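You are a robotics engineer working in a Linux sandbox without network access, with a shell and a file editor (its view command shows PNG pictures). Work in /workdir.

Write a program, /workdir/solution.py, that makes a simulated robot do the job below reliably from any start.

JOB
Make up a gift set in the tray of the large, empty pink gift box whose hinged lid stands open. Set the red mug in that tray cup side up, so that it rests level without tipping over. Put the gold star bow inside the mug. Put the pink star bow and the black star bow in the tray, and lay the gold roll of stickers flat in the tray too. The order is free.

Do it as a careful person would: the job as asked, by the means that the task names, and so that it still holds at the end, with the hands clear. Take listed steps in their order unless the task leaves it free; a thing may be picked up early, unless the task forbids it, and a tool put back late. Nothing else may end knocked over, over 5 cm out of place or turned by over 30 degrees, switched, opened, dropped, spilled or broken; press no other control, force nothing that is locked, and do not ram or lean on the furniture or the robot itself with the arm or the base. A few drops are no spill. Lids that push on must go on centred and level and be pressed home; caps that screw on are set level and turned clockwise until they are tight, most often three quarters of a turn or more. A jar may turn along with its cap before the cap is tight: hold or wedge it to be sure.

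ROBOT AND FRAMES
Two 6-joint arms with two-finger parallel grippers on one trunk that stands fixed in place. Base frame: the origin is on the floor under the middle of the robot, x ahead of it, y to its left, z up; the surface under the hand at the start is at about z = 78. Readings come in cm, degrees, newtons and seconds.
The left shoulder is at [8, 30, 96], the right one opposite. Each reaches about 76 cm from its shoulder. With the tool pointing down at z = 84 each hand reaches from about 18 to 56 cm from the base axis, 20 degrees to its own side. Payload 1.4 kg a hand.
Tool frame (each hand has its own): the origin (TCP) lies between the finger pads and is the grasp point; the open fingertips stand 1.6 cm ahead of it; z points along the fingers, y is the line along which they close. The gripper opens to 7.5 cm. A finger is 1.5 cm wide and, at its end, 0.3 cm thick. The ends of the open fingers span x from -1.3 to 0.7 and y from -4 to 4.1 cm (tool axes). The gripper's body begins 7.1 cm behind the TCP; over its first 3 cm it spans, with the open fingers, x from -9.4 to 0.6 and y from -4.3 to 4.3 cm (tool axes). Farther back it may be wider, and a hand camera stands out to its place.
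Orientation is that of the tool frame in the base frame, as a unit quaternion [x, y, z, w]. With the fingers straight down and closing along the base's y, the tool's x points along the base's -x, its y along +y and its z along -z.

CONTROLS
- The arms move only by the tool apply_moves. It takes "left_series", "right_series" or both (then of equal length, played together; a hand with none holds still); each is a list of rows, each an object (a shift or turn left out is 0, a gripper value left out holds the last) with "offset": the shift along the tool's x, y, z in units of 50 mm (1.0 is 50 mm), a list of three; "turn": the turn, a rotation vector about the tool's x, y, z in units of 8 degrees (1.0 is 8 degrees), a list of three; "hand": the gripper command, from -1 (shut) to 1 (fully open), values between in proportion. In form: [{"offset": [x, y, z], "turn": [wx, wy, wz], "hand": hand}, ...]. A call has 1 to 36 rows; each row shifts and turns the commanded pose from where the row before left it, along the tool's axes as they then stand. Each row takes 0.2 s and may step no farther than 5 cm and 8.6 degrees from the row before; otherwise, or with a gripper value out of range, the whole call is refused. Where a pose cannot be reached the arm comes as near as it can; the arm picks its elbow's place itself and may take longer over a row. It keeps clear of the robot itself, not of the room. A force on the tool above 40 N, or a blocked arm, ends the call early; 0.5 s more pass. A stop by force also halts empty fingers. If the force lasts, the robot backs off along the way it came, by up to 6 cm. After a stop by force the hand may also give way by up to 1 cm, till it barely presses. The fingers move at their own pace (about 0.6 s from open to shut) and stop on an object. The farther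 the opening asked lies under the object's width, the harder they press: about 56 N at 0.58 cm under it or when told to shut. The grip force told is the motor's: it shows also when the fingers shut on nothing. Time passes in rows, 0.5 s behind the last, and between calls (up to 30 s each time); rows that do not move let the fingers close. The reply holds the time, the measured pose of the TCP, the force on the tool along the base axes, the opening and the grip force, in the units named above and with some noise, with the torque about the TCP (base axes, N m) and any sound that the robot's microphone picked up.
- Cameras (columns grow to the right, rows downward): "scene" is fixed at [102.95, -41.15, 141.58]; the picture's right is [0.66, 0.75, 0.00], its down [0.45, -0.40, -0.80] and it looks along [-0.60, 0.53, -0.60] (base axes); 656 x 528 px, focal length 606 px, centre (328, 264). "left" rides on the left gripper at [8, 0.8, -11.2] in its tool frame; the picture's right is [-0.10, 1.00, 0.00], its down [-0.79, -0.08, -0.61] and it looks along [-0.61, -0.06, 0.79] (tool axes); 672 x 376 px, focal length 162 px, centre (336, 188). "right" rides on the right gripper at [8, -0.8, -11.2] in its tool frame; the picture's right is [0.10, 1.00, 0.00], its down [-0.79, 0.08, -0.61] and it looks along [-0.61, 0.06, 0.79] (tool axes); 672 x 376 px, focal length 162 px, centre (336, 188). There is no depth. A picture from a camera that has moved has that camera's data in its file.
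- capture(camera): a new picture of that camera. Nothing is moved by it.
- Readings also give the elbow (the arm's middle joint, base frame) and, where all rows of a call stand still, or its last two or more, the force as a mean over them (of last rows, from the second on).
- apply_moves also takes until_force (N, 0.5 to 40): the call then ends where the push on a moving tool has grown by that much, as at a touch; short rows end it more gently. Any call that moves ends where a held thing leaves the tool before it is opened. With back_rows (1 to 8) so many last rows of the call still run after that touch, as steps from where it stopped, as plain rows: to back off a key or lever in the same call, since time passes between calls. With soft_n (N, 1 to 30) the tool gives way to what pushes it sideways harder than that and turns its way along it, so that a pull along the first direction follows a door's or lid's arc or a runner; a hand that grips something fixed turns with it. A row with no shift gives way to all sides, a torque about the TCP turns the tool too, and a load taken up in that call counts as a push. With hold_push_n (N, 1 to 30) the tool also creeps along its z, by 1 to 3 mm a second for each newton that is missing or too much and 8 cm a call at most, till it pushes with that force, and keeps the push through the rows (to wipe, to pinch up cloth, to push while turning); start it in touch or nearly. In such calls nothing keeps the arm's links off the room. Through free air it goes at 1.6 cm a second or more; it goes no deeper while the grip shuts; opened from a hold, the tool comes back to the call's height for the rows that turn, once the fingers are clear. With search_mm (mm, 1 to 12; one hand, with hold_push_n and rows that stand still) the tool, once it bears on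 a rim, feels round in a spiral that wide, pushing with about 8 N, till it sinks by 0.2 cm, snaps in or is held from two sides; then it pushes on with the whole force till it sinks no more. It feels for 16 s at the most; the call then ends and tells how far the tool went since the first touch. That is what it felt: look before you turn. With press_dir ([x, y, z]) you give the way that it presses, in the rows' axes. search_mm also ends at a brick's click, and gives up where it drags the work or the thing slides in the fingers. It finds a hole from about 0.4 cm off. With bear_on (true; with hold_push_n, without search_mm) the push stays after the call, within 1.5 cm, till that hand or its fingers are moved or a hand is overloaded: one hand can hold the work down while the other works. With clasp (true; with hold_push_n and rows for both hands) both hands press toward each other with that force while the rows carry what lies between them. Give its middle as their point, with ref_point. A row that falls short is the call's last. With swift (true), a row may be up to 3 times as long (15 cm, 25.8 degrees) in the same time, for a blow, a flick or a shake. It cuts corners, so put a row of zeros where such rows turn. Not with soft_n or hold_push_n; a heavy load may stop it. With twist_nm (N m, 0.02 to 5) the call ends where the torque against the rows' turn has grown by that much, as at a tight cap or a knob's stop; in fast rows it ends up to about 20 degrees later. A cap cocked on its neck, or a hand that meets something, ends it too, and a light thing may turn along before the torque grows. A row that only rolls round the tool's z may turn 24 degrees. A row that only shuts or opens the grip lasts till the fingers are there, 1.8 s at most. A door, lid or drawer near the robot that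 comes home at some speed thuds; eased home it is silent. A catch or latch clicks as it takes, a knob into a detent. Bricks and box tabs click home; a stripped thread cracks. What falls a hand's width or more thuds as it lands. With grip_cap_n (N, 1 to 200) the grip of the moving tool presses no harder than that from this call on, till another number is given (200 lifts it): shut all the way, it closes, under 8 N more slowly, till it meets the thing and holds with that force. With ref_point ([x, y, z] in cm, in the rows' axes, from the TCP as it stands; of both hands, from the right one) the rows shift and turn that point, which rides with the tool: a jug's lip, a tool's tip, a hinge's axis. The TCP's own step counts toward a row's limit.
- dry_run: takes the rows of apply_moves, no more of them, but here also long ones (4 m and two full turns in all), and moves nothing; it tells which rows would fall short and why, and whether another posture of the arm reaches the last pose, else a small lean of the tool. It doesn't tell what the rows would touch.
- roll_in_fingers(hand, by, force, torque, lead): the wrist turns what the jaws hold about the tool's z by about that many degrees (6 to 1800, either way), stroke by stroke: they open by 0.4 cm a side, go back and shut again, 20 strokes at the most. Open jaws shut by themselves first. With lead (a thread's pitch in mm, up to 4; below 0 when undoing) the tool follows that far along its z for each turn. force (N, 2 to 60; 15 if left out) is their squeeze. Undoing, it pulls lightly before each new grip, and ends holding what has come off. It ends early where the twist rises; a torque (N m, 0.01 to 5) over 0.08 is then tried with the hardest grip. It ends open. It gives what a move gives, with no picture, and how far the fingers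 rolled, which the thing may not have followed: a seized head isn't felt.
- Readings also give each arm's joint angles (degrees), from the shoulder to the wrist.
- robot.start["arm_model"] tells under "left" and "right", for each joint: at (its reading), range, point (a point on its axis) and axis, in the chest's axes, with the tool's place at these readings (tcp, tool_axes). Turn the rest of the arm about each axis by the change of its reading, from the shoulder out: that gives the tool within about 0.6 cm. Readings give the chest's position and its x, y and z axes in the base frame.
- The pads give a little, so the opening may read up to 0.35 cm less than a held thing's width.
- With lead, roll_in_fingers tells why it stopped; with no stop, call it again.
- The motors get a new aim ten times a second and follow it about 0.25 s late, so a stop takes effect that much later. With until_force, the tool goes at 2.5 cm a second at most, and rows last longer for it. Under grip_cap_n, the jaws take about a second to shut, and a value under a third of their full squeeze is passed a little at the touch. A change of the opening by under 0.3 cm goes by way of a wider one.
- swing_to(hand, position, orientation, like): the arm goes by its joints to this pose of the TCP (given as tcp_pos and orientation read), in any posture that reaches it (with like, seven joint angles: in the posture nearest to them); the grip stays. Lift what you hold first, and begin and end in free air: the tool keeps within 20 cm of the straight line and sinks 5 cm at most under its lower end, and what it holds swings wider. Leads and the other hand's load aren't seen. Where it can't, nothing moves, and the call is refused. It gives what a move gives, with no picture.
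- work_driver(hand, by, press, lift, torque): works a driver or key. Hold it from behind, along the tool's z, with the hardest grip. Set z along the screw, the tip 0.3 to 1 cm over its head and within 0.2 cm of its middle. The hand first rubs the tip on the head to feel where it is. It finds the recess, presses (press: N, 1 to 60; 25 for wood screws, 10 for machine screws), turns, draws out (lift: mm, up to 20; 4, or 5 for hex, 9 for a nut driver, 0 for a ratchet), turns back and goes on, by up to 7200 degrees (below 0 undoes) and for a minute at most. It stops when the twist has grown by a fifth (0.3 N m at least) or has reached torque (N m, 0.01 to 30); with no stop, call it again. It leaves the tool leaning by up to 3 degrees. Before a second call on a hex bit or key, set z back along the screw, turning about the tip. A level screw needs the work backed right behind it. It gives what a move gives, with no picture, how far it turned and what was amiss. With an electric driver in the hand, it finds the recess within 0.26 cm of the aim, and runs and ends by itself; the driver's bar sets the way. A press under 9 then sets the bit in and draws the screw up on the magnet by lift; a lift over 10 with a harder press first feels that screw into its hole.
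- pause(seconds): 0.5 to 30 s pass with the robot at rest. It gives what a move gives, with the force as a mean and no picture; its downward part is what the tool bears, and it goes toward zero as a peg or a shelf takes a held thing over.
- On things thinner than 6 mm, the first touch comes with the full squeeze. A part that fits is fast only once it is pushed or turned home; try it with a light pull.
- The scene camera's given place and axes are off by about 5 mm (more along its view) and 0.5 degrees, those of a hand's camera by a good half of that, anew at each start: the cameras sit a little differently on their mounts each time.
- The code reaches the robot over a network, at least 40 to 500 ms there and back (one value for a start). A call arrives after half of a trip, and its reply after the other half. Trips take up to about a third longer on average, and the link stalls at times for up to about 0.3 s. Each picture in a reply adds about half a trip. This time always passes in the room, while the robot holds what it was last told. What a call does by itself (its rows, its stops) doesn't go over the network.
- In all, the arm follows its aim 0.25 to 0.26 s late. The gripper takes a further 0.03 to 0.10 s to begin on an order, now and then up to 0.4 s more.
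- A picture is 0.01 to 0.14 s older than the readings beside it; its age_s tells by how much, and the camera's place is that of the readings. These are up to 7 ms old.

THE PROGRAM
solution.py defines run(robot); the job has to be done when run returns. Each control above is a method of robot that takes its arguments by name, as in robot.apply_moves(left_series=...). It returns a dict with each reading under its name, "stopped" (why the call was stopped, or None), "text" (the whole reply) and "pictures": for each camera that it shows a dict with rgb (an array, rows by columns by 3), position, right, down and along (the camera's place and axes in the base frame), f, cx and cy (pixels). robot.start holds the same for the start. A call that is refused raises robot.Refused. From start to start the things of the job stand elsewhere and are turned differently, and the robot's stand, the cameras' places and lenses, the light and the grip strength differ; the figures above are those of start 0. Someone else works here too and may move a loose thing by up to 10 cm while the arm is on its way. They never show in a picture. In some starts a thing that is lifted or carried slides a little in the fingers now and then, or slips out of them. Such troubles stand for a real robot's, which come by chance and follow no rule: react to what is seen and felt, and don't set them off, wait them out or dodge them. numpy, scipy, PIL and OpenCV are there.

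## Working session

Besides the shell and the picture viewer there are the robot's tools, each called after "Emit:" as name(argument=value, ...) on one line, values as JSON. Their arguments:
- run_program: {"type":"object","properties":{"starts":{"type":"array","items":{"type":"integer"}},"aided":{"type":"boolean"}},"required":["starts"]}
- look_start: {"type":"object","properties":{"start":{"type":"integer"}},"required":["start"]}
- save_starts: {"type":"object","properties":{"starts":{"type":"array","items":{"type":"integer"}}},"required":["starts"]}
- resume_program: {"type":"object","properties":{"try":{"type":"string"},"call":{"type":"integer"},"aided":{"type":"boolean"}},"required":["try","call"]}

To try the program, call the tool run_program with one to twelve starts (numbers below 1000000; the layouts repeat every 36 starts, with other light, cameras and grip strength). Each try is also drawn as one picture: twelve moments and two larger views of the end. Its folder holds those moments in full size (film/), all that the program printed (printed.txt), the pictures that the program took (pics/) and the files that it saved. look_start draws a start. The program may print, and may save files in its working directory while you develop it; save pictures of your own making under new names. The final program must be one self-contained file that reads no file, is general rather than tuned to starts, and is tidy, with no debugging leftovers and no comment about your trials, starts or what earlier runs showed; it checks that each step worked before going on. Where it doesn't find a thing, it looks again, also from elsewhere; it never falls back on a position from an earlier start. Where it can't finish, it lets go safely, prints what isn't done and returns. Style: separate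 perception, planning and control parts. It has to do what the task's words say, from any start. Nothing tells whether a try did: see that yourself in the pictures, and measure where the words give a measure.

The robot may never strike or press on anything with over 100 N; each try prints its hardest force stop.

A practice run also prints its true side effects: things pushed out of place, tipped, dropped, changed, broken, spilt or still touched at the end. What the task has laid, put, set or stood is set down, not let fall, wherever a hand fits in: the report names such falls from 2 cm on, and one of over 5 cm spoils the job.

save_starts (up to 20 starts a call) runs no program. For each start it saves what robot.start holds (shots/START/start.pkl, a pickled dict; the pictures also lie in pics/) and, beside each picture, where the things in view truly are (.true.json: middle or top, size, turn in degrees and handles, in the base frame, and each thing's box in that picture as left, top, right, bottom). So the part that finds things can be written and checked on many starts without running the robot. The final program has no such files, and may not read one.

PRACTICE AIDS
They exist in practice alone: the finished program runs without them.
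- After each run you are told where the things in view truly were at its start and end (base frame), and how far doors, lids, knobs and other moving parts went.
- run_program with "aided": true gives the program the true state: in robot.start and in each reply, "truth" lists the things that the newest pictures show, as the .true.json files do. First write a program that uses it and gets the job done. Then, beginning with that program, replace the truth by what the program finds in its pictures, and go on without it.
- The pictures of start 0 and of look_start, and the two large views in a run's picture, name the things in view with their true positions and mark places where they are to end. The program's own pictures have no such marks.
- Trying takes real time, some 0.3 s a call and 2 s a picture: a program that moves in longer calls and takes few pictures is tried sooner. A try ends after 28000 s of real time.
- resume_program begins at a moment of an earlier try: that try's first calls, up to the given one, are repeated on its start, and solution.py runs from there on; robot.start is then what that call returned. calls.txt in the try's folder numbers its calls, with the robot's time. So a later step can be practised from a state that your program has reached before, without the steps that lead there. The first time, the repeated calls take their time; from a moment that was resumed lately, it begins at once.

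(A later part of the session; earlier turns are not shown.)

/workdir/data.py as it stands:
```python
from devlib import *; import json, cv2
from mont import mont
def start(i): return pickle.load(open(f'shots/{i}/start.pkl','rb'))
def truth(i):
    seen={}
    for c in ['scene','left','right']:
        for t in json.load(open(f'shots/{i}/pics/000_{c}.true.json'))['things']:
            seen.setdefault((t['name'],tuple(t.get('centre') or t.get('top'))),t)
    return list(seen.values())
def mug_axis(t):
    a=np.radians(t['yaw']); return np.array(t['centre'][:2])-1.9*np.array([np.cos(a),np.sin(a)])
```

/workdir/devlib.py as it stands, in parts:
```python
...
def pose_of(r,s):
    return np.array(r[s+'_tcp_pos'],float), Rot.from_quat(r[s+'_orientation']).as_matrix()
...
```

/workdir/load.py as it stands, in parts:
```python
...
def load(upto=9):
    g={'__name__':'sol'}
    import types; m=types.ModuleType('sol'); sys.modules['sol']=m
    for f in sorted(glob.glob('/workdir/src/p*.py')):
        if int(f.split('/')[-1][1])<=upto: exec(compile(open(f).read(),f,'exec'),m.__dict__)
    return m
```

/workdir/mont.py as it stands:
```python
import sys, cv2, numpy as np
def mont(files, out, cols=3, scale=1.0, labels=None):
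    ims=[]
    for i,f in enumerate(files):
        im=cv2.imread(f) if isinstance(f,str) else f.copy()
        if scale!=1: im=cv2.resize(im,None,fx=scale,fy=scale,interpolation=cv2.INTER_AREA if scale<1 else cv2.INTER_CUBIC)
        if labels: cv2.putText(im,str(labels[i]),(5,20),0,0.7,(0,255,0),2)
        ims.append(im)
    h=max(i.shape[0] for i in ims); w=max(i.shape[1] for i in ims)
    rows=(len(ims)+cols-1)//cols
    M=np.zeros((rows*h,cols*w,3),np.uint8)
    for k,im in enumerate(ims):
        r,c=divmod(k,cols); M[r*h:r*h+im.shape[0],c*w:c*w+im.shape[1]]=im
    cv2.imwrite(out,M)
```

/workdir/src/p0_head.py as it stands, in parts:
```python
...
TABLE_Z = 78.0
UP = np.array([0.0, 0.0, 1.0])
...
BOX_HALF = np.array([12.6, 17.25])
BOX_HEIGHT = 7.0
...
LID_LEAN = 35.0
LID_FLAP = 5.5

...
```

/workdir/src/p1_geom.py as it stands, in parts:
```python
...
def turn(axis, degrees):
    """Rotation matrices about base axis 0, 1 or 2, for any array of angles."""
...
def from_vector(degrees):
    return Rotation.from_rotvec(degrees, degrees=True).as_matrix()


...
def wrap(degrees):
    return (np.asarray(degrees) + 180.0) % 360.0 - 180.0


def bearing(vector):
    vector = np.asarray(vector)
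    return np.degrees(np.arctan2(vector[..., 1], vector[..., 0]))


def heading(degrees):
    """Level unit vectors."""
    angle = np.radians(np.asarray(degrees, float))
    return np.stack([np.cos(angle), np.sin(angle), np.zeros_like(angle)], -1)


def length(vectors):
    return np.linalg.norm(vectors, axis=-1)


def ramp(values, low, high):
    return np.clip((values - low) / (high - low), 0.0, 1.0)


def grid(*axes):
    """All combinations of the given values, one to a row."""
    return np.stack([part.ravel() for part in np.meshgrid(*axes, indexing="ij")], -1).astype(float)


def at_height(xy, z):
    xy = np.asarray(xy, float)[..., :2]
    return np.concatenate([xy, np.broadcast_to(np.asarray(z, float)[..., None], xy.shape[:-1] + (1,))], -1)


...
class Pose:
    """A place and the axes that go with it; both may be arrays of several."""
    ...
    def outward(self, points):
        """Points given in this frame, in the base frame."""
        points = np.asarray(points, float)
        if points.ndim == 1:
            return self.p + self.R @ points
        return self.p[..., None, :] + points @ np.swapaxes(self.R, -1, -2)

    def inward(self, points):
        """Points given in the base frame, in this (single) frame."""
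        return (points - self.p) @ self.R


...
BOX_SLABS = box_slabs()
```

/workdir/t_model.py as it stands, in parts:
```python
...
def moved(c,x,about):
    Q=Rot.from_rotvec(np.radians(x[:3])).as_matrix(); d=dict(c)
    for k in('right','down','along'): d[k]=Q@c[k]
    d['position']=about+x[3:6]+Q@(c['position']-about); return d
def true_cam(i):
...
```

View /workdir/v/a.png

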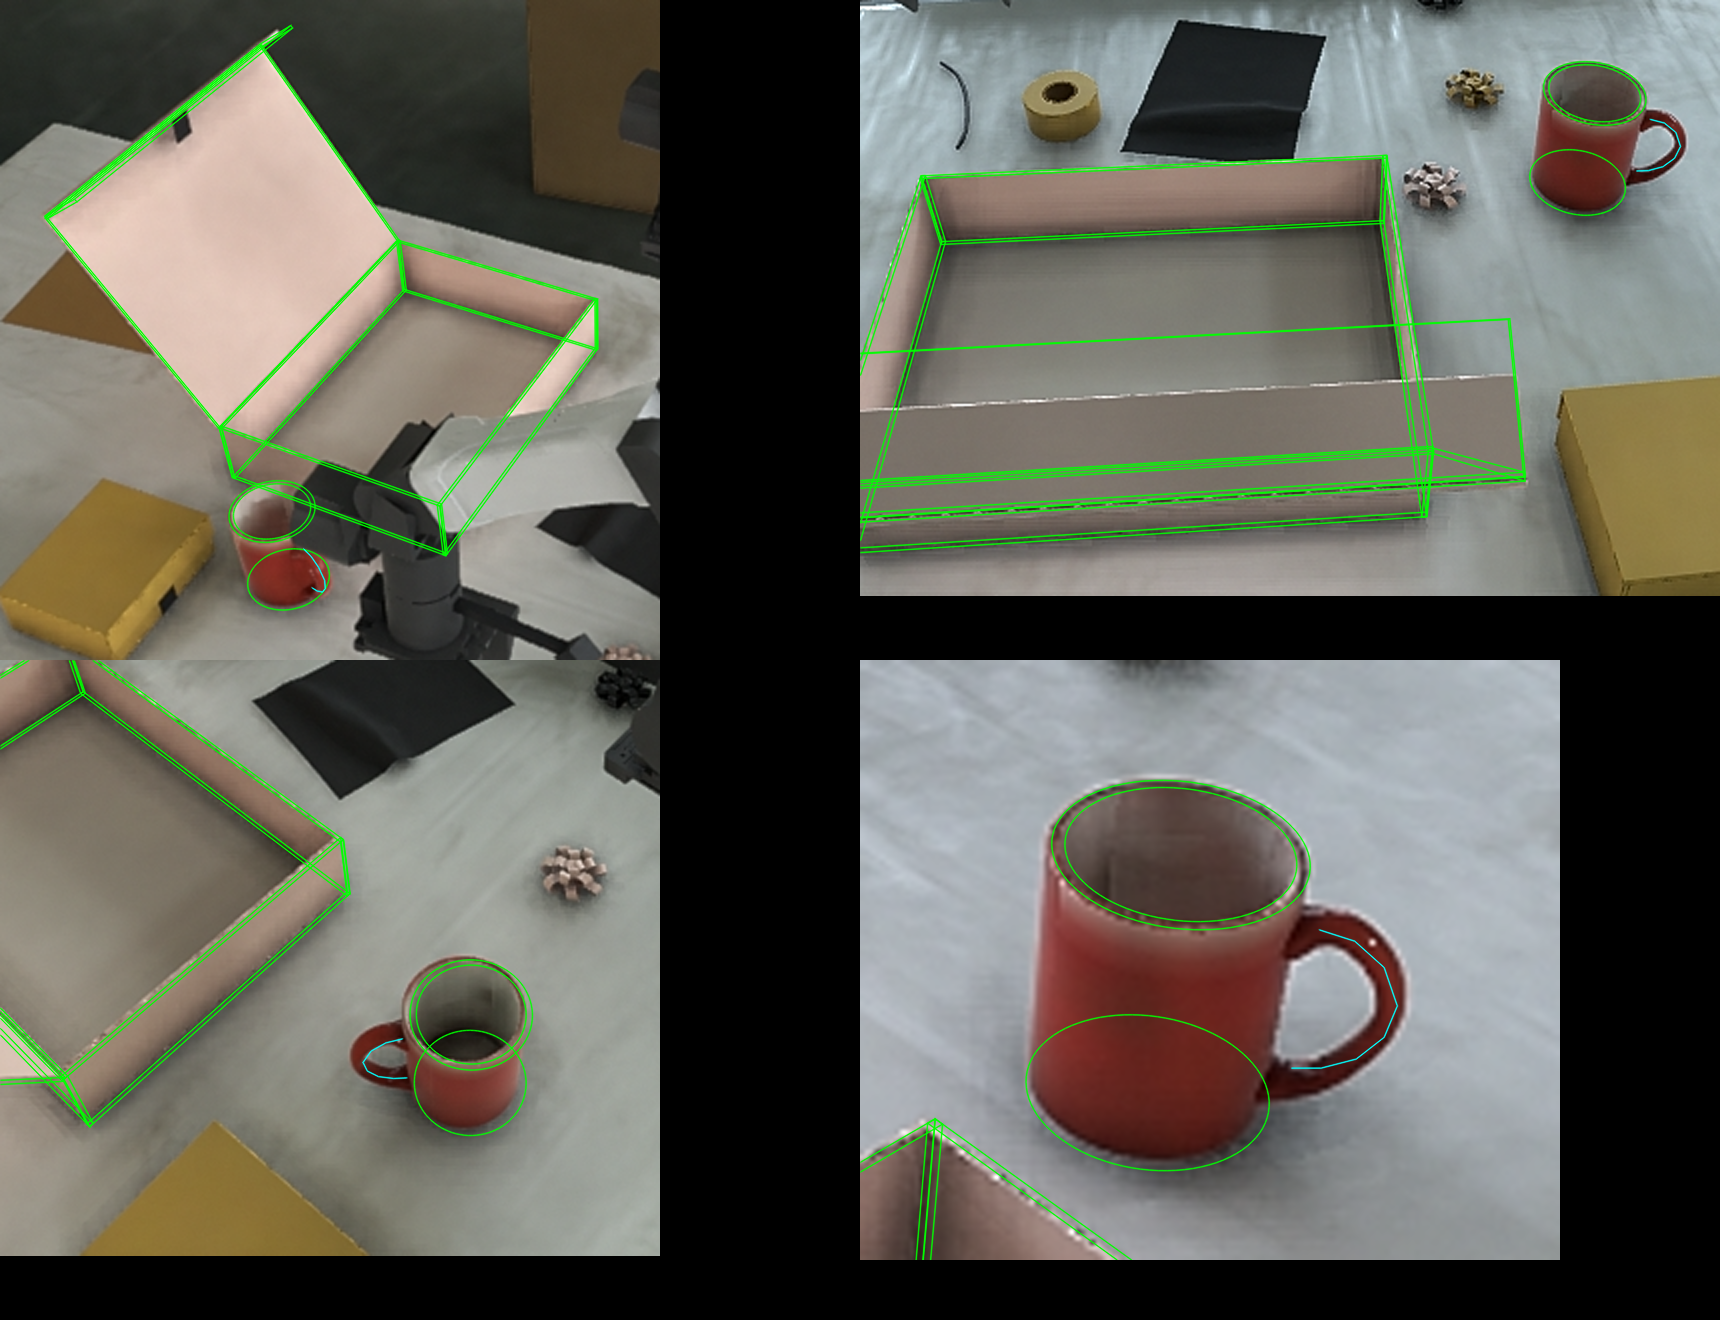

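```bash
cd /workdir/src; sed -i 's/LID_FLAP = 5.5/LID_FLAP = 3.8/' p0_head.py; cat >> p1_geom.py <<'E'

# The arms. Joint vectors are (swing, shoulder, elbow, wrist pitch, wrist lean, roll).
SWING_AXIS = {"left": np.array([6.0, 30.0, 0.0]), "right": np.array([6.0, -30.0, 0.0])}
SHOULDER_OUT, SHOULDER_Z = 2.0, 96.0
UPPER_ARM, FOREARM, WRIST_LINK = 26.4, 25.21, 7.38
ELBOW_STRAIGHT = 13.77
WRIST_IN_TOOL = np.array([-4.4, 0.0, -16.65])
JOINT_LOW = np.array([-140.0, -88.0, 0.0, -88.0, -88.0, -118.0])
JOINT_HIGH = np.array([140.0, 118.0, 175.0, 88.0, 88.0, 118.0])
FINGERS_DOWN = np.diag([-1.0, 1.0, -1.0])
FULL_OPENING = 7.5


def tool_axes(yaw, tilt, roll=0.0):
    """Fingers down, tipped toward the bearing `yaw` by `tilt`, then rolled about themselves."""
    return turn(2, yaw) @ turn(1, -np.asarray(tilt, float)) @ FINGERS_DOWN @ turn(2, roll)


def inverse_kinematics(side, pose):
    """Joint angles for tool poses, and the length of arm to spare (below zero: out of reach)."""
    wrist = pose.outward(WRIST_IN_TOOL) - SWING_AXIS[side]
    swing = bearing(wrist)
    m = turn(2, -swing) @ pose.R @ FINGERS_DOWN
    pitch = np.pi + np.arctan2(m[..., 0, 2], m[..., 2, 2])
    lean = -np.arcsin(np.clip(m[..., 1, 2], -1, 1))
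    roll = np.arctan2(m[..., 1, 0], m[..., 1, 1])
    out = length(wrist[..., :2]) - SHOULDER_OUT - WRIST_LINK * np.sin(pitch)
    up = wrist[..., 2] - SHOULDER_Z - WRIST_LINK * np.cos(pitch)
    span = np.hypot(out, up)
    bend = np.arccos(np.clip((span ** 2 - UPPER_ARM ** 2 - FOREARM ** 2) / (2 * UPPER_ARM * FOREARM), -1, 1))
    shoulder = np.arctan2(out, up) - np.arctan2(FOREARM * np.sin(bend), UPPER_ARM + FOREARM * np.cos(bend))
    elbow = bend + np.radians(ELBOW_STRAIGHT)
    angles = [np.radians(swing), shoulder, elbow, pitch - shoulder - elbow, lean, roll]
    return np.degrees(np.stack(angles, -1)), UPPER_ARM + FOREARM - span


def arm_points(side, joints):
    """Shoulder, elbow, wrist pitch joint and wrist middle."""
    ahead = heading(joints[..., 0])
    points = [SWING_AXIS[side] + SHOULDER_OUT * ahead + SHOULDER_Z * UP]
    slants = np.cumsum(joints[..., 1:4], -1) - [0.0, ELBOW_STRAIGHT, 0.0]
    for k, link in enumerate((UPPER_ARM, FOREARM, WRIST_LINK)):
        slant = np.radians(slants[..., k, None])
        points.append(points[-1] + link * (np.sin(slant) * ahead + np.cos(slant) * UP))
    return np.stack(points, -2)


def wrist_axes(joints):
    pitch = joints[..., 1:4].sum(-1) - 180.0
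    return turn(2, joints[..., 0]) @ turn(1, pitch) @ turn(0, joints[..., 4]) @ turn(2, joints[..., 5]) @ FINGERS_DOWN


def forward_kinematics(side, joints):
    axes = wrist_axes(joints)
    return Pose(arm_points(side, joints)[..., 3, :] - axes @ WRIST_IN_TOOL, axes)


# A finger's cross-sections in the tool frame: z, the least and the greatest x, thickness.
FINGER = np.array([[1.6, -0.9, 0.6, 0.3], [-0.5, -3.0, 0.7, 0.7], [-2.3, -4.6, 0.7, 1.3],
                   [-4.1, -6.6, 0.7, 1.95], [-5.3, -10.0, 0.7, 2.3], [-6.8, -10.0, 0.7, 2.3]])
GRIPPER_BODY = np.array([[-10.4, -5.0, -9.0], [0.8, 5.0, -6.2]])
CAMERA_IN_TOOL = np.array([8.6, 0.0, -11.9])


def finger_corners(opening, sign):
    """The four corners of each cross-section of one finger, in the tool frame."""
    return np.array([[[x, sign * (opening / 2 + y), z] for x in (low, high) for y in (0, thick)]
                     for z, low, high, thick in FINGER])


def chain(first, last, radius, spacing):
    """Spheres (x, y, z, radius) along a line."""
    count = int(np.ceil(length(np.subtract(last, first)) / spacing)) + 1
    return np.column_stack([np.linspace(first, last, count), np.full(count, radius)])
E
cat > p2_perception.py <<'E'


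# ======================================================================================
# Perception
# ======================================================================================

WORK_AREA = (np.arange(10.0, 95.0), np.arange(-80.0, 75.0))
CUBE = grid((-1, 1), (-1, 1), (-1, 1))
BALL = np.vstack([CUBE / np.sqrt(3), np.eye(3), -np.eye(3)]) * 1.1


class View:
    """A picture, balanced on the table's colour, and the camera that took it."""

    def __init__(self, picture):
        axes = np.column_stack([picture["right"], picture["down"], picture["along"]])
        self.eye = Pose(np.array(picture["position"], float), Rotation.from_matrix(axes).as_matrix())
        self.focal = float(picture["f"])
        self.middle = np.array([picture["cx"], picture["cy"]], float) - 0.5
        rgb = cv2.GaussianBlur(np.asarray(picture["rgb"], np.float32), (0, 0), 0.6) + 4.0
        self.size = np.array(rgb.shape[1::-1])
        self.blocked = np.zeros(rgb.shape[:2], np.float32)

        red, green, blue = np.moveaxis(rgb / self._table_colour(rgb), -1, 0)
        self.light = green
        self.redness = np.log(red / green)
        self.yellowness = np.log(green / blue)
        lit = ramp(red, 0.15, 0.25)
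        self.member = {
            "red": ramp(self.redness - 0.3 * np.abs(self.yellowness), 0.4, 0.6) * lit,
            "gold": ramp(self.yellowness, 0.25, 0.5) * ramp(self.redness - self.yellowness, 0.2, 0.0) * lit,
            "black": ramp(np.maximum(red, green), 0.55, 0.4),
        }
        vivid = cv2.dilate(np.maximum(self.member["red"], self.member["gold"]), np.ones((3, 3)))
        self.rosy = np.clip(self.redness, -0.05, 0.3) * ramp(red, 0.3, 0.45) * (1 - vivid)
        # Maps that are linear in the colour, so that a step in them lies on the true edge.
        self.tone = {
            "red": red - 1.4 * green,
            "gold": green - 1.3 * blue,
            "pink": np.clip(red - green - 0.5 * np.maximum(green - blue - 0.15, 0), -0.05, 0.35),
            "black": -np.minimum(green, 1.0),
        }
        shade = np.log(green)
        self.grain = np.abs(shade - cv2.GaussianBlur(shade, (0, 0), 2.0))

    def _table_colour(self, rgb):
        pixels, seen = self.project(at_height(grid(*WORK_AREA), TABLE_Z))
        colours = rgb[tuple(np.rint(pixels[seen]).astype(int).T[::-1])] if seen.sum() > 50 else rgb.reshape(-1, 3)
        cast = np.log(colours[:, 0] / colours[:, 1])
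        plain = colours.max(1) < 1.3 * colours.min(1)
        plain &= colours[:, 1] > 0.55 * np.percentile(colours[:, 1], 90)
        if plain.sum() < 20:
            return np.median(colours, 0)
        return np.median(colours[plain & (cast <= np.percentile(cast[plain], 50))], 0)

    def project(self, points):
        """Pixels of points, and whether they lie in the picture."""
        local = self.eye.inward(points)
        pixels = self.middle + self.focal * local[..., :2] / np.maximum(local[..., 2:], 0.5)
        return pixels, (local[..., 2] > 1.0) & self.holds(pixels)

    def holds(self, pixels):
        return ((pixels >= 1) & (pixels <= self.size - 2)).all(-1)

    def rays(self, pixels):
        return at_height((pixels - self.middle) / self.focal, 1.0) @ self.eye.R.T

    @staticmethod
    def sample(image, pixels):
        flat = np.asarray(pixels, np.float32).reshape(-1, 2)
        padded = np.resize(flat, (len(flat) // 1024 + 1, 1024, 2))
        values = cv2.remap(image, padded, None, cv2.INTER_LINEAR, borderMode=cv2.BORDER_REPLICATE)
        return values.ravel()[:len(flat)].reshape(np.shape(pixels)[:-1])

    def clear(self, pixels):
        return self.holds(pixels) & (self.sample(self.blocked, pixels) < 0.2)

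    def paint(self, mask, corners, grow=0):
        """Marks the picture of a convex body in a mask."""
        if self.eye.inward(corners)[:, 2].min() > 0.7:
            hull = cv2.convexHull(np.rint(self.project(corners)[0]).astype(np.int32))
            cv2.fillConvexPoly(mask, hull, 1.0)
            if grow:
                cv2.polylines(mask, [hull], True, 1.0, 2 * grow)

    def block_gripper(self, tool, opening, grow):
        for sign in (1, -1):
            corners = finger_corners(opening, sign)
            for k in range(len(corners) - 1):
                self.paint(self.blocked, tool.outward(corners[k:k + 2].reshape(-1, 3)), grow)
        self.paint(self.blocked, tool.outward(grid(*GRIPPER_BODY.T)), grow)
        self.paint(self.blocked, tool.outward(grid((-7.3, -1.5), (-2.9, 2.9), (-15, -9))), grow)

    def block_arm(self, side, tool, opening):
        self.block_gripper(tool, opening, 6)
        shoulder, elbow, pitch, wrist = arm_points(side, inverse_kinematics(side, tool)[0])
        spheres = np.vstack([
            chain(shoulder, elbow, 5.0, 3), chain(elbow, pitch, 5.0, 3), chain(pitch, wrist, 7.0, 3),
            chain(wrist, tool.outward([-4.4, 0, -9]), 4.5, 3),
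            chain(tool.outward([-2, 0, -11.7]), tool.outward(CAMERA_IN_TOOL), 3.0, 2)])
        for sphere in spheres:
            self.paint(self.blocked, sphere[:3] + sphere[3] * BALL)


# ---- Fitting outlines ----------------------------------------------------------------

@dataclass
class Fit:
    """A rigid motion that lays a model on its picture."""
    pivot: np.ndarray
    motion: np.ndarray          # rotation vector about the pivot, then shift
    share: float = 0.0          # of the outline that met an edge
    count: int = 0
    spread: np.ndarray = None   # standard deviation of each part of the motion

    def apply(self, points):
        return moved(points, self.pivot, self.motion)


def moved(points, pivot, motion):
    return Pose(pivot + motion[..., 3:], from_vector(motion[..., :3])).outward(points - pivot)


def search_outline(view, tone, points, normals, pivot, sigma, step):
    """The motion, of about the size `sigma`, that puts the outline on steps in `tone`."""
    random = np.random.default_rng(0)
    kept = np.zeros((1, 6))
    keep = np.unique(np.linspace(0, len(points) - 1, 120).astype(int))
    points, normals = points[keep], normals[keep]
    for scatter, reach in ((1.0, 7.0), (0.4, 5.0), (0.2, 3.0), (0.08, 2.0)):
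        soft = cv2.GaussianBlur(tone, (0, 0), reach / 3)
        motions = kept[random.integers(len(kept), size=1200)] + scatter * sigma * random.normal(size=(1200, 6))
        motions = np.vstack([kept, motions])
        pixels, seen = view.project(moved(points, pivot, motions))
        rise = view.sample(soft, pixels - reach * normals) - view.sample(soft, pixels + reach * normals)
        score = (np.clip(rise / step, -0.5, 1.0) * (seen & view.clear(pixels))).mean(1)
        score -= 0.004 * ((motions / sigma) ** 2).sum(1)
        kept = motions[np.argsort(-score)[:12]]
    return kept[0]


def find_edges(view, tone, pixels, normals, reach, step):
    """For each outline pixel, how far along its normal the tone falls, and whether it does."""
    offsets = np.arange(-reach - 2, reach + 2.1, 0.5)
    line = pixels[:, None] + offsets[:, None] * normals[:, None]
    profile = view.sample(tone, line)
    fall = -gaussian_filter1d(profile, 1.6, axis=1, order=1, mode="nearest")
    best = 4 + np.argmax((fall * (1 - 0.4 * (offsets / reach) ** 2))[:, 4:-4], 1)
    rows = np.arange(len(pixels))
    before, peak, after = (fall[rows, best + k] for k in (-1, 0, 1))
    shift = np.clip(0.5 * (before - after) / np.minimum(before - 2 * peak + after, -1e-9), -1, 1)
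    height = profile[rows, best - 4] - profile[rows, best + 4]
    free = view.clear(line[rows, best - 3]) & view.clear(line[rows, best + 3])
    return offsets[best] + 0.5 * shift, free & (height > 0.4 * step)


def fit_outline(view, tone, outline, pivot, sigma, step, search=True):
    """Lays a model's outline on the edges in `tone`, which is higher inside by about `step`.

    `outline(motion)` gives points of the unmoved model that bound the moved model's picture,
    and the outward normals there in the picture. `sigma` tells how large the motion may be.
    """
    sigma = np.asarray(sigma, float)
    fit = Fit(np.asarray(pivot, float), np.zeros(6), spread=sigma)
    for reach in ((0, 5, 3, 2.5) if search else (5, 3, 2.5)):
        points, normals = outline(fit.motion)
        pixels, seen = view.project(fit.apply(points))
        seen &= view.clear(pixels)
        if seen.sum() < 10:
            return Fit(fit.pivot, np.zeros(6), spread=sigma)
        points, normals, pixels = points[seen], normals[seen], pixels[seen]
        if reach == 0:
            fit.motion = search_outline(view, tone, points, normals, fit.pivot, sigma, step)
            continue
        offsets, found = find_edges(view, tone, pixels, normals, reach, step)
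        goal = (pixels * normals).sum(1) + offsets
        noise = max(1.0, np.sqrt(found.sum() / 40))
        for tolerance in (reach, reach / 2, 1.0, 0.8):
            probes = fit.motion + np.vstack([np.zeros(6), 0.01 * np.eye(6)])
            across = (view.project(moved(points, fit.pivot, probes))[0] * normals).sum(-1)
            slope, miss = (across[1:] - across[0]).T / 0.01, goal - across[0]
            weight = found / (1 + (miss / tolerance) ** 2) ** 2 / (0.5 * noise) ** 2
            normal = slope.T @ (weight[:, None] * slope) + np.diag(sigma ** -2.0)
            fit.motion = fit.motion + np.linalg.solve(normal, slope.T @ (weight * miss) - fit.motion / sigma ** 2)
        met = found & (np.abs(miss) < 1.3)
        fit.share, fit.count = met.mean(), int(met.sum())
        fit.spread = np.sqrt(np.diag(np.linalg.inv(normal)))
    return fit


def edge_normals(view, points, tangents):
    """Pixels of points on edges, and unit normals to those edges in the picture."""
    pixels = view.project(points)[0]
    along = view.project(points + 0.05 * tangents)[0] - pixels
    return pixels, along[:, ::-1] * [1, -1] / np.maximum(length(along), 1e-9)[:, None]


# ---- The box -------------------------------------------------------------------------

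def slab_edges():
    points, tangents = [], []
    for frame, half in BOX_SLABS:
        for axis in range(3):
            if half[axis] > 1:
                ticks = [(-h, h) for h in half]
                ticks[axis] = np.arange(-half[axis] + 0.5, half[axis], 0.8)
                edge = frame.outward(grid(*ticks))
                points.append(edge)
                tangents.append(np.broadcast_to(frame.R[:, axis], edge.shape))
    return np.vstack(points), np.vstack(tangents)


BOX_EDGES, BOX_TANGENTS = slab_edges()


def box_depth(box, origin, rays):
    """How many ray lengths away each ray meets the box's walls or lid (infinite if it does not)."""
    origin, rays = box.inward(origin), rays @ box.R
    nearest = np.full(rays.shape[:-1], np.inf)
    for frame, half in BOX_SLABS:
        start, way = frame.inward(origin), rays @ frame.R
        way = np.where(np.abs(way) < 1e-9, 1e-9, way)
        low, high = (-half - start) / way, (half - start) / way
        enter, leave = np.minimum(low, high).max(-1), np.maximum(low, high).min(-1)
        nearest = np.where((enter < leave) & (enter > 0), np.minimum(nearest, enter), nearest)
    return nearest


def fit_box(view, box, pivot, sigma):
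    """Lays the pink walls and lid on the picture."""
    edges = box.outward(BOX_EDGES)

    def outline(motion):
        there = Pose(moved(box.p, pivot, motion), from_vector(motion[:3]) @ box.R)
        pixels, normals = edge_normals(view, there.outward(BOX_EDGES), BOX_TANGENTS @ there.R.T)
        probes = pixels + np.array([-2.5, -0.05, 0.05, 2.5])[:, None, None] * normals
        covered = np.isfinite(box_depth(there, view.eye.p, view.rays(probes))).T
        forward, backward = (covered == [1, 1, 0, 0]).all(1), (covered == [0, 0, 1, 1]).all(1)
        keep = forward | backward
        return edges[keep], np.where(forward[:, None], normals, -normals)[keep]

    tone = view.tone["pink"] * (1 - cv2.dilate(view.member["red"], np.ones((5, 5))))
    return fit_outline(view, tone, outline, pivot, sigma, 0.08)


def settle_box(view, box):
    """The box's pose after fitting it on the table, and the fit."""
    fit = fit_box(view, box, box.p, (0.4, 0.4, 2.0, 1.5, 1.5, 0.5))
    middle = fit.apply(box.p)
    middle = view.eye.p + (middle - view.eye.p) * (view.eye.p[2] - TABLE_Z) / (view.eye.p[2] - middle[2])
    return Pose(middle, turn(2, bearing(box.R[:, 0]) + fit.motion[2])), fit


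def find_box(view):
    """Looks all over the table for the open tray's four walls."""
    xs, ys = (np.arange(axis[0], axis[-1] + 20, 0.5) for axis in WORK_AREA)
    spots = grid(xs, ys).reshape(len(xs), len(ys), 2)
    evidence = np.zeros(spots.shape[:2], np.float32)
    for wall_z, beyond_z in ((BOX_HEIGHT - 1.5, BOX_HEIGHT + 1.5), (1.5, -1.5)):
        wall, seen = view.project(at_height(spots, TABLE_Z + wall_z))
        beyond = view.project(at_height(spots, TABLE_Z + beyond_z))[0]
        rise = view.sample(view.rosy, wall) - view.sample(view.rosy, beyond)
        evidence += np.clip(rise / 0.08, -1, 1) * (seen & view.clear(wall) & view.clear(beyond))
    peaks = []
    for yaw in np.arange(0.0, 180.0, 3.0):
        stencil = np.zeros((95, 95), np.float32)
        corners = at_height(BOX_HALF * np.array([[1, 1], [1, -1], [-1, -1], [-1, 1]]), 0) @ turn(2, yaw).T
        cv2.polylines(stencil, [np.rint(47 + 2 * corners[:, 1::-1]).astype(np.int32)], True, 1.0)
        score = cv2.filter2D(evidence, -1, stencil / stencil.sum(), borderType=cv2.BORDER_CONSTANT)
        peaks.append((score.max(), yaw, spots.reshape(-1, 2)[score.argmax()]))
    best = None
    for _, yaw, spot in sorted(peaks, key=lambda peak: -peak[0])[:2]:
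        for flip in (0.0, 180.0):
            box, fit = settle_box(view, Pose(at_height(spot, TABLE_Z), turn(2, yaw + flip)))
            if fit.share > 0.45 and fit.count > 60 and (best is None or fit.share > best[1].share):
                best = box, fit
    return best and best[0]
E
cd ..; cat > t_box.py <<'E'
from data import *; from load import load
S=load(2)
for i in range(36):
    s=start(i); v=S.View(s['pictures']['scene'])
    for side in S.SIDES: v.block_arm(side,S.Pose(*pose_of(s,side)),7.5)
    t=time.time(); B=S.find_box(v); t=time.time()-t
    b=[t for t in truth(i) if t['name']=='large magnetic gift box']
    b=b[0] if b else {'centre':[72,1],'yaw':-92}
    if B is None: print(i,'none'); continue
    B2,f=S.settle_box(v,B)
    o=f"{i} {np.round(B.p[:2]-b['centre'][:2],1)} {S.wrap(S.bearing(B.R[:,0])-b['yaw']-90):.1f} sh {f.share:.2f} n {f.count} t {t:.1f}"
    Bt=S.Pose(S.at_height(b['centre'],78),S.turn(2,b['yaw']+90))
    for side in S.SIDES:
        w=S.View(s['pictures'][side]); tool=S.Pose(*pose_of(s,side)); w.block_gripper(tool,7.5,6)
        f=S.fit_box(w,Bt,tool.p,(3,3,3,.8,.8,.5))
        o+=f" | {np.round(-f.motion,1)} {f.share:.2f} {f.count} {np.round(f.spread[:3].max(),1)}"
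    print(o)
E
python3 t_box.py
```

```text
0 [-0.2  0.7] 0.2 sh 0.75 n 175 t 1.7 | [-0.9  1.5  1.9  0.4  0.   0.2] 0.92 144 0.3 | [ 2.1  1.8  0.9  0.2 -0.3  0.3] 0.92 71 0.4
1 [ 0.4 -0.9] 0.3 sh 0.92 n 261 t 1.8 | [-0.7  1.6 -1.6  0.4  0.  -0.6] 0.89 162 0.2 | [ 0.8  4.3 -0.6  0.4 -0.  -0.1] 0.89 62 0.6
2 [ 0.5 -0.4] 0.4 sh 0.84 n 210 t 1.4 | [ 1.1 -0.7 -0.3  0.6  0.9  0.1] 0.86 124 0.5 | [ 0.4  1.3  1.4  0.3 -0.2 -0.2] 0.93 66 0.3
3 [ 0.3 -0.4] -0.1 sh 0.84 n 236 t 1.5 | [-0.   0.1 -2.6  0.3  0.5 -0.2] 0.91 116 0.5 | [-0.3 -1.1  2.2 -1.   0.7  0.1] 0.97 28 0.8
4 [-0.6  0.7] -0.2 sh 0.88 n 239 t 1.4 | [ 1.2  2.2  3.1 -0.4  0.   0. ] 1.00 41 0.8 | [ 1.4  4.6  3.3  0.4 -0.3  0.5] 0.98 108 0.4
5 [ 0.8 -0.2] 0.2 sh 0.85 n 279 t 1.5 | [ 2.5 -0.3 -1.2  0.4  0.3 -0.3] 0.90 137 0.5 | [-1.2 -0.7 -2.7  0.4  0.1 -0.1] 0.83 102 0.4
6 [-0.6 -0.9] 0.0 sh 0.88 n 263 t 1.5 | [ 0.7 -4.3  6.8  0.4 -0.2  0. ] 0.88 157 0.2 | [ 0.5 -2.8  0.1  0.2 -0.5 -0. ] 1.00 83 0.4
7 [0.2 0.8] 0.4 sh 0.91 n 289 t 1.3 | [ 0.2 -1.8 -2.4  0.1  0.7 -0.3] 0.89 121 0.5 | [ 0.  -0.3 -3.6  0.6 -0.3  0.1] 0.89 93 0.4
8 [-0.  -0.3] 0.1 sh 0.95 n 190 t 1.4 | [-3.3 -0.   3.4 -0.1 -0.6  0.3] 0.89 177 0.2 | [-2.8 -4.3 -0.  -0.4  0.7  0.5] 0.66 88 0.6
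9 [ 0.4 -0.6] -0.2 sh 0.87 n 256 t 1.2 | [-0.5  6.3  3.7  0.2  0.5  0.1] 0.83 155 0.2 | [-0. -0. -0. -0. -0. -0.] 0.00 0 3.0
10 [-0.1  0.6] 0.2 sh 0.64 n 197 t 1.1 | [ 0.  -0.4 -2.   0.6  0.6  0. ] 0.75 106 0.5 | [ 1.   3.8 -5.4  0.6 -0.4 -0.3] 0.85 115 0.5
11 [ 0.8 -0.3] -0.0 sh 0.69 n 148 t 1.1 | [-0.   1.5  2.2 -0.   0.3  0.2] 0.67 125 0.2 | [-0.   0.3  1.6  0.3  0.  -0.1] 0.90 72 0.5
12 [-0.4  0.1] 0.3 sh 0.89 n 248 t 1.1 | [ 0.8 -0.5 -1.4  0.6  0.6 -0.3] 0.91 128 0.5 | [ 0.2  1.1  0.6  0.1  0.3 -0.2] 0.72 54 0.5
13 [0.5 0.5] -0.2 sh 0.89 n 246 t 1.2 | [-1.8  1.9 -1.8  0.4  0.6  0. ] 0.90 124 0.5 | [-0.2 -2.5 -0.8  0.  -0.3 -0. ] 0.94 82 0.4
14 [-0.4  0.4] 0.4 sh 0.61 n 148 t 1.3 | [ 0.6  2.4 -2.3 -0.  -0.1 -0.3] 0.84 143 0.2 | [ 0.7  0.8  0.3 -0.4  0.  -0.2] 0.39 19 1.0
15 [0.9 0.5] 0.0 sh 0.83 n 220 t 1.4 | [3.4 2.5 1.1 0.9 0.3 0.8] 0.70 94 0.3 | [ 0.6  1.7 -1.5  0.   0.4 -0.3] 0.99 67 0.6
16 [1.2 1.2] 0.0 sh 0.94 n 314 t 1.3 | [-0.7  1.1 -0.9  0.4  0.4 -0.1] 0.90 123 0.5 | [ 2.  -3.   4.7  0.2 -0.7 -0.1] 1.00 67 0.4
17 [0.4 0. ] 0.5 sh 0.98 n 257 t 1.5 | [-1.8 -2.4 -2.9  0.2  0.4 -0.3] 0.92 120 0.5 | [-3.2  1.4  1.3 -0.4 -0.5 -0. ] 0.95 36 0.6
18 [-1.2 -0.5] 0.5 sh 0.80 n 291 t 1.4 | [ 1.7  0.   0.7  0.3 -0.3 -0.1] 0.86 152 0.2 | [ 0.5 -0.1 -1.6  0.5 -0.1 -0.1] 0.96 93 0.4
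19 [-0.7  0.3] 0.2 sh 0.88 n 261 t 1.4 | [ 1.1 -0.6 -0.6  0.3 -0.3  0.2] 0.54 34 0.5 | [ 0.6  1.6  2.6 -0.1  0.2  0.5] 0.94 103 0.4
20 [-0.8  0.3] 0.1 sh 0.87 n 254 t 1.3 | [0.7 2.  2.  0.3 0.4 0.8] 0.77 86 0.3 | [-1.  -0.4  0.7 -0.1  0.5 -0.1] 0.83 99 0.3
21 [-0.9 -0.2] 0.1 sh 0.93 n 246 t 1.4 | [-1.9 -0.5  2.4  0.6 -0.1 -0.1] 0.93 153 0.2 | [-1.6 -3.3  1.   0.6 -0.1  0.1] 0.94 34 0.6
22 [0.3 0.2] -0.3 sh 0.92 n 298 t 1.2 | [ 3.   1.4 -2.9  0.2  0.5  0.2] 0.88 126 0.4 | [ 2.4 -4.5 -0.6  0.3 -0.3 -0.3] 1.00 71 0.5
23 [-1.4 -0.6] -0.4 sh 0.82 n 238 t 1.3 | [-0.9 -0.8  1.1  0.3  0.2 -0.2] 0.87 149 0.4 | [-1.  -1.8  1.2  0.1 -0.1 -0.1] 0.85 87 0.5
24 [-0.9  0.9] 0.2 sh 0.83 n 245 t 1.1 | [-1.   1.8  0.4  0.3 -0.3 -0.5] 0.78 139 0.2 | [-1.4 -2.7 -1.5  0.5 -0.5  0.1] 0.94 83 0.4
25 [ 1.5 -1.3] 0.1 sh 0.75 n 241 t 1.1 | [ 0.7  0.1  2.7 -0.   0.3  0.4] 0.72 133 0.2 | [-0.3  4.4  0.6  0.1 -0.7  0.5] 0.84 79 0.5
26 [-0.6 -1.1] -0.1 sh 0.87 n 220 t 1.5 | [-0.3 -3.3 -0.6 -0.   0.8  0. ] 0.96 139 0.5 | [ 3.   0.6 -0.5  0.5 -0.3  0.1] 0.95 77 0.4
27 [0.6 0.7] 0.4 sh 0.88 n 327 t 1.4 | [-0.2  1.  -5.  -0.2  0.6 -0. ] 0.89 113 0.5 | [ 0.9  1.4  1.6 -0.6  0.9  0.3] 0.97 65 0.5
28 [-0.2 -1. ] 0.4 sh 0.84 n 241 t 1.5 | [-2.2  2.   3.6  0.1 -0.2 -0.4] 0.56 94 0.4 | [-1.8  1.5 -0.9  0.5 -0.4 -0.3] 0.76 94 0.5
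29 [-0.9 -1.5] -0.5 sh 0.84 n 239 t 1.0 | [ 0.7 -1.6  1.5  0.6 -0.3 -0.4] 0.89 155 0.3 | [ 1.3 -4.5  4.5  0.5 -0.3 -0.3] 0.84 72 0.5
30 [-0.2  0.7] 0.2 sh 0.97 n 254 t 1.4 | [ 2.2  1.9 -3.   0.5  0.7  0.2] 0.92 120 0.5 | [ 0.6  5.  -2.7 -0.  -0.3 -0.1] 0.98 61 0.6
31 [-1.  -0.8] -0.5 sh 0.78 n 209 t 1.5 | [-1.1  0.7 -2.  -0.3  0.   0. ] 0.77 149 0.3 | [-1.  -1.1 -3.   0.4  0.3 -0.1] 0.79 122 0.3
32 [-0.3  0.9] -0.2 sh 0.88 n 238 t 1.4 | [-0.1  1.2 -1.2  0.2 -0.2  0.3] 0.86 159 0.2 | [ 2.1 -0.2 -1.1  0.2 -0.1 -0. ] 0.86 108 0.5
33 [ 0.7 -0.2] -0.1 sh 0.82 n 257 t 1.4 | [-1.3  4.6 -1.   0.3 -0.3  0. ] 0.92 151 0.2 | [ 0.5 -1.9  1.4  0.1 -0.1 -0. ] 1.00 63 0.4
34 [0. 0.] -0.4 sh 0.85 n 273 t 1.4 | [ 1.7 -4.4 -2.4  0.3  0.1 -0.2] 0.88 167 0.2 | [ 1.3 -6.   0.  -1.  -1.4  0.1] 0.76 62 0.6
35 [-0.2 -0.9] 0.6 sh 0.97 n 184 t 1.4 | [ 1.7 -1.9 -3.6  0.3 -0.3 -0.5] 0.90 151 0.2 | [ 1.9 -1.  -0.7  0.4 -0.2 -0.1] 0.99 90 0.5
```

```bash
cd /workdir; cat > t_dims.py <<'E'
from data import *; from load import load
from scipy.optimize import least_squares
from scipy.sparse import lil_matrix
S=load(2)
unit=[];sl=[]
for k,(fr,h) in enumerate(S.BOX_SLABS):
    for ax in range(3):
        if h[ax]>1:
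            t=[(-x,x) for x in h]; t[ax]=np.arange(-h[ax]+0.5,h[ax],0.8); g=S.grid(*t)/h; unit.append(g); sl+= [k]*len(g)
unit=np.vstack(unit); sl=np.array(sl)
def edges(d):
    depth,width,H,z0,wall,lean,ll,lw,hx,hz,flap,zin=d[:12]; thin=wall/2; high=(H-z0)/2; zc=(H+z0)/2
    slabs=[]
    for sg in(1,-1):
        slabs.append((S.Pose(np.array([sg*(depth-thin),0,zc]),np.eye(3)),np.array([thin,width,high])))
        slabs.append((S.Pose(np.array([0,sg*(width-thin),zc]),np.eye(3)),np.array([depth,thin,high])))
    hg=S.Pose(np.array([hx,0,hz]),S.turn(1,lean))
    slabs.append((S.Pose(hg.outward([0,0,ll/2]),hg.R),np.array([thin,lw,ll/2])))
    slabs.append((S.Pose(hg.outward([-flap/2,0,ll]),hg.R),np.array([flap/2,lw,thin])))
    P=np.zeros_like(unit)
    for k,(fr,h) in enumerate(slabs): P[sl==k]=fr.outward(unit[sl==k]*h)
    inner=(sl<4)&(unit[:,2]==-1)&(abs(P[:,0])<depth-0.01)&(abs(P[:,1])<width-0.01)
    P[inner,2]=zin
    return P
obs=[]
def add(v,Bt,pivot,sigma):
    f=S.fit_box(v,Bt,pivot,sigma)
    if f.count<60: return
    there=S.Pose(f.apply(Bt.p),S.from_vector(f.motion[:3])@Bt.R)
    px,n=S.edge_normals(v,there.outward(S.BOX_EDGES),S.BOX_TANGENTS@there.R.T)
    cov=np.isfinite(S.box_depth(there,v.eye.p,v.rays(px+np.array([-2.5,-.05,.05,2.5])[:,None,None]*n))).T
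    fw,bw=(cov==[1,1,0,0]).all(1),(cov==[0,0,1,1]).all(1); n=np.where(fw[:,None],n,-n)
    k=np.where((fw|bw)&v.project(there.outward(S.BOX_EDGES))[1]&v.clear(px))[0]
    off,found=S.find_edges(v,v.tone['pink'],px[k],n[k],3,0.08); k=k[found]
    obs.append((v.eye,v.focal,v.middle,Bt,pivot,np.array(sigma),f.motion,k,n[k],(px[k]*n[k]).sum(1)+off[found]))
for i in range(36):
    s=start(i); b=[t for t in truth(i) if t['name']=='large magnetic gift box']
    if not b: continue
    Bt=S.Pose(S.at_height(b[0]['centre'],78),S.turn(2,b[0]['yaw']+90))
    v=S.View(s['pictures']['scene'])
    for side in S.SIDES: v.block_arm(side,S.Pose(*pose_of(s,side)),7.5)
    add(v,Bt,v.eye.p,(.3,.3,.3,.5,.5,.5))
    for side in S.SIDES:
        w=S.View(s['pictures'][side]); tool=S.Pose(*pose_of(s,side)); w.block_gripper(tool,7.5,6); add(w,Bt,tool.p,(3,3,3,.5,.5,.5))
for st in (0,7,12):
    for r,c in pickle.load(open(f'runs/005_start{st}/log.pkl','rb')):
        w=S.View(c['pictures']['left']); tool=S.Pose(*pose_of(r,'left')); w.block_gripper(tool,7.5,6)
        add(w,S.Pose(np.array([72,-9,78.]),S.turn(2,-2)),tool.p,(3,3,3,.5,.5,.5))
pickle.dump(len(obs),open('/tmp/n','wb'))
d=np.array([12.6,17.25,7,0,.3,35,25.2,17.25,12.6,7,3.8,0.2,0])
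def res1(o,P,m,bias):
    eye,f,mid,Bt,pv,sg,_,k,n,goal=o
    l=eye.inward(S.moved(Bt.outward(P[k]),pv,m)); px=mid+f*l[:,:2]/l[:,2:]
    return (px*n).sum(1)+bias-goal
M=[o[6].copy() for o in obs]
for it in range(8):
    P=edges(d); Ps=[edges(d+0.01*e) for e in np.eye(len(d))]
    A=np.diag(np.full(len(d),1.0)); g=np.zeros(len(d)); keep=[]; tot=[]
    for o,m in zip(obs,M):
        r=res1(o,P,m,d[-1]); w=1/(1+(r/0.7)**2)/0.25; tot.append(r)
        Jd=np.array([(res1(o,Ps[j],m,d[-1]+0.01*(j==len(d)-1))-r)/0.01 for j in range(len(d))]).T
        Jm=np.array([(res1(o,P,m+0.01*e,d[-1])-r)/0.01 for e in np.eye(6)]).T
        C=np.linalg.inv(Jm.T@(w[:,None]*Jm)+np.diag(o[5]**-2.)); Bm=Jd.T@(w[:,None]*Jm); gm=Jm.T@(w*r)+m/o[5]**2
        A+=Jd.T@(w[:,None]*Jd)-Bm@C@Bm.T; g+=Jd.T@(w*r)-Bm@C@gm; keep.append((C,Bm,gm))
    dd=-np.linalg.solve(A,g); d=d+dd
    for m,(C,Bm,gm) in zip(M,keep): m-=C@(gm+Bm.T@dd)
    print(np.round(d,2),np.median(abs(np.concatenate(tot))))
print('depth,width,H,z0,wall,lean,ll,lw,hx,hz,flap,zin,bias')
E
python3 t_dims.py
```

```text
[12.58 17.27  6.99  0.12  0.27 35.19 25.37 17.34 12.72  7.02  3.78  0.46
  0.09] 0.2594854235650246
[12.57 17.27  7.    0.15  0.26 35.2  24.38 17.36 13.33  7.87  3.77  0.5
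  0.08] 0.154451945179801
[12.57 17.26  7.01  0.15  0.26 35.19 23.63 17.36 13.78  8.48  3.77  0.51
  0.08] 0.15060601651853744
[12.57 17.26  7.01  0.15  0.26 35.19 23.08 17.37 14.1   8.94  3.77  0.51
  0.08] 0.14970262334782092
[12.57 17.26  7.01  0.15  0.26 35.19 22.67 17.37 14.34  9.27  3.76  0.51
  0.08] 0.14893250933448599
[12.57 17.26  7.01  0.15  0.26 35.19 22.36 17.37 14.51  9.53  3.76  0.51
  0.08] 0.14871528353660324
[12.57 17.26  7.01  0.15  0.26 35.19 22.12 17.37 14.65  9.72  3.76  0.51
  0.08] 0.1488820580373158
[12.57 17.26  7.01  0.15  0.26 35.19 21.95 17.37 14.75  9.86  3.76  0.51
  0.08] 0.14877992930034623
depth,width,H,z0,wall,lean,ll,lw,hx,hz,flap,zin,bias
```

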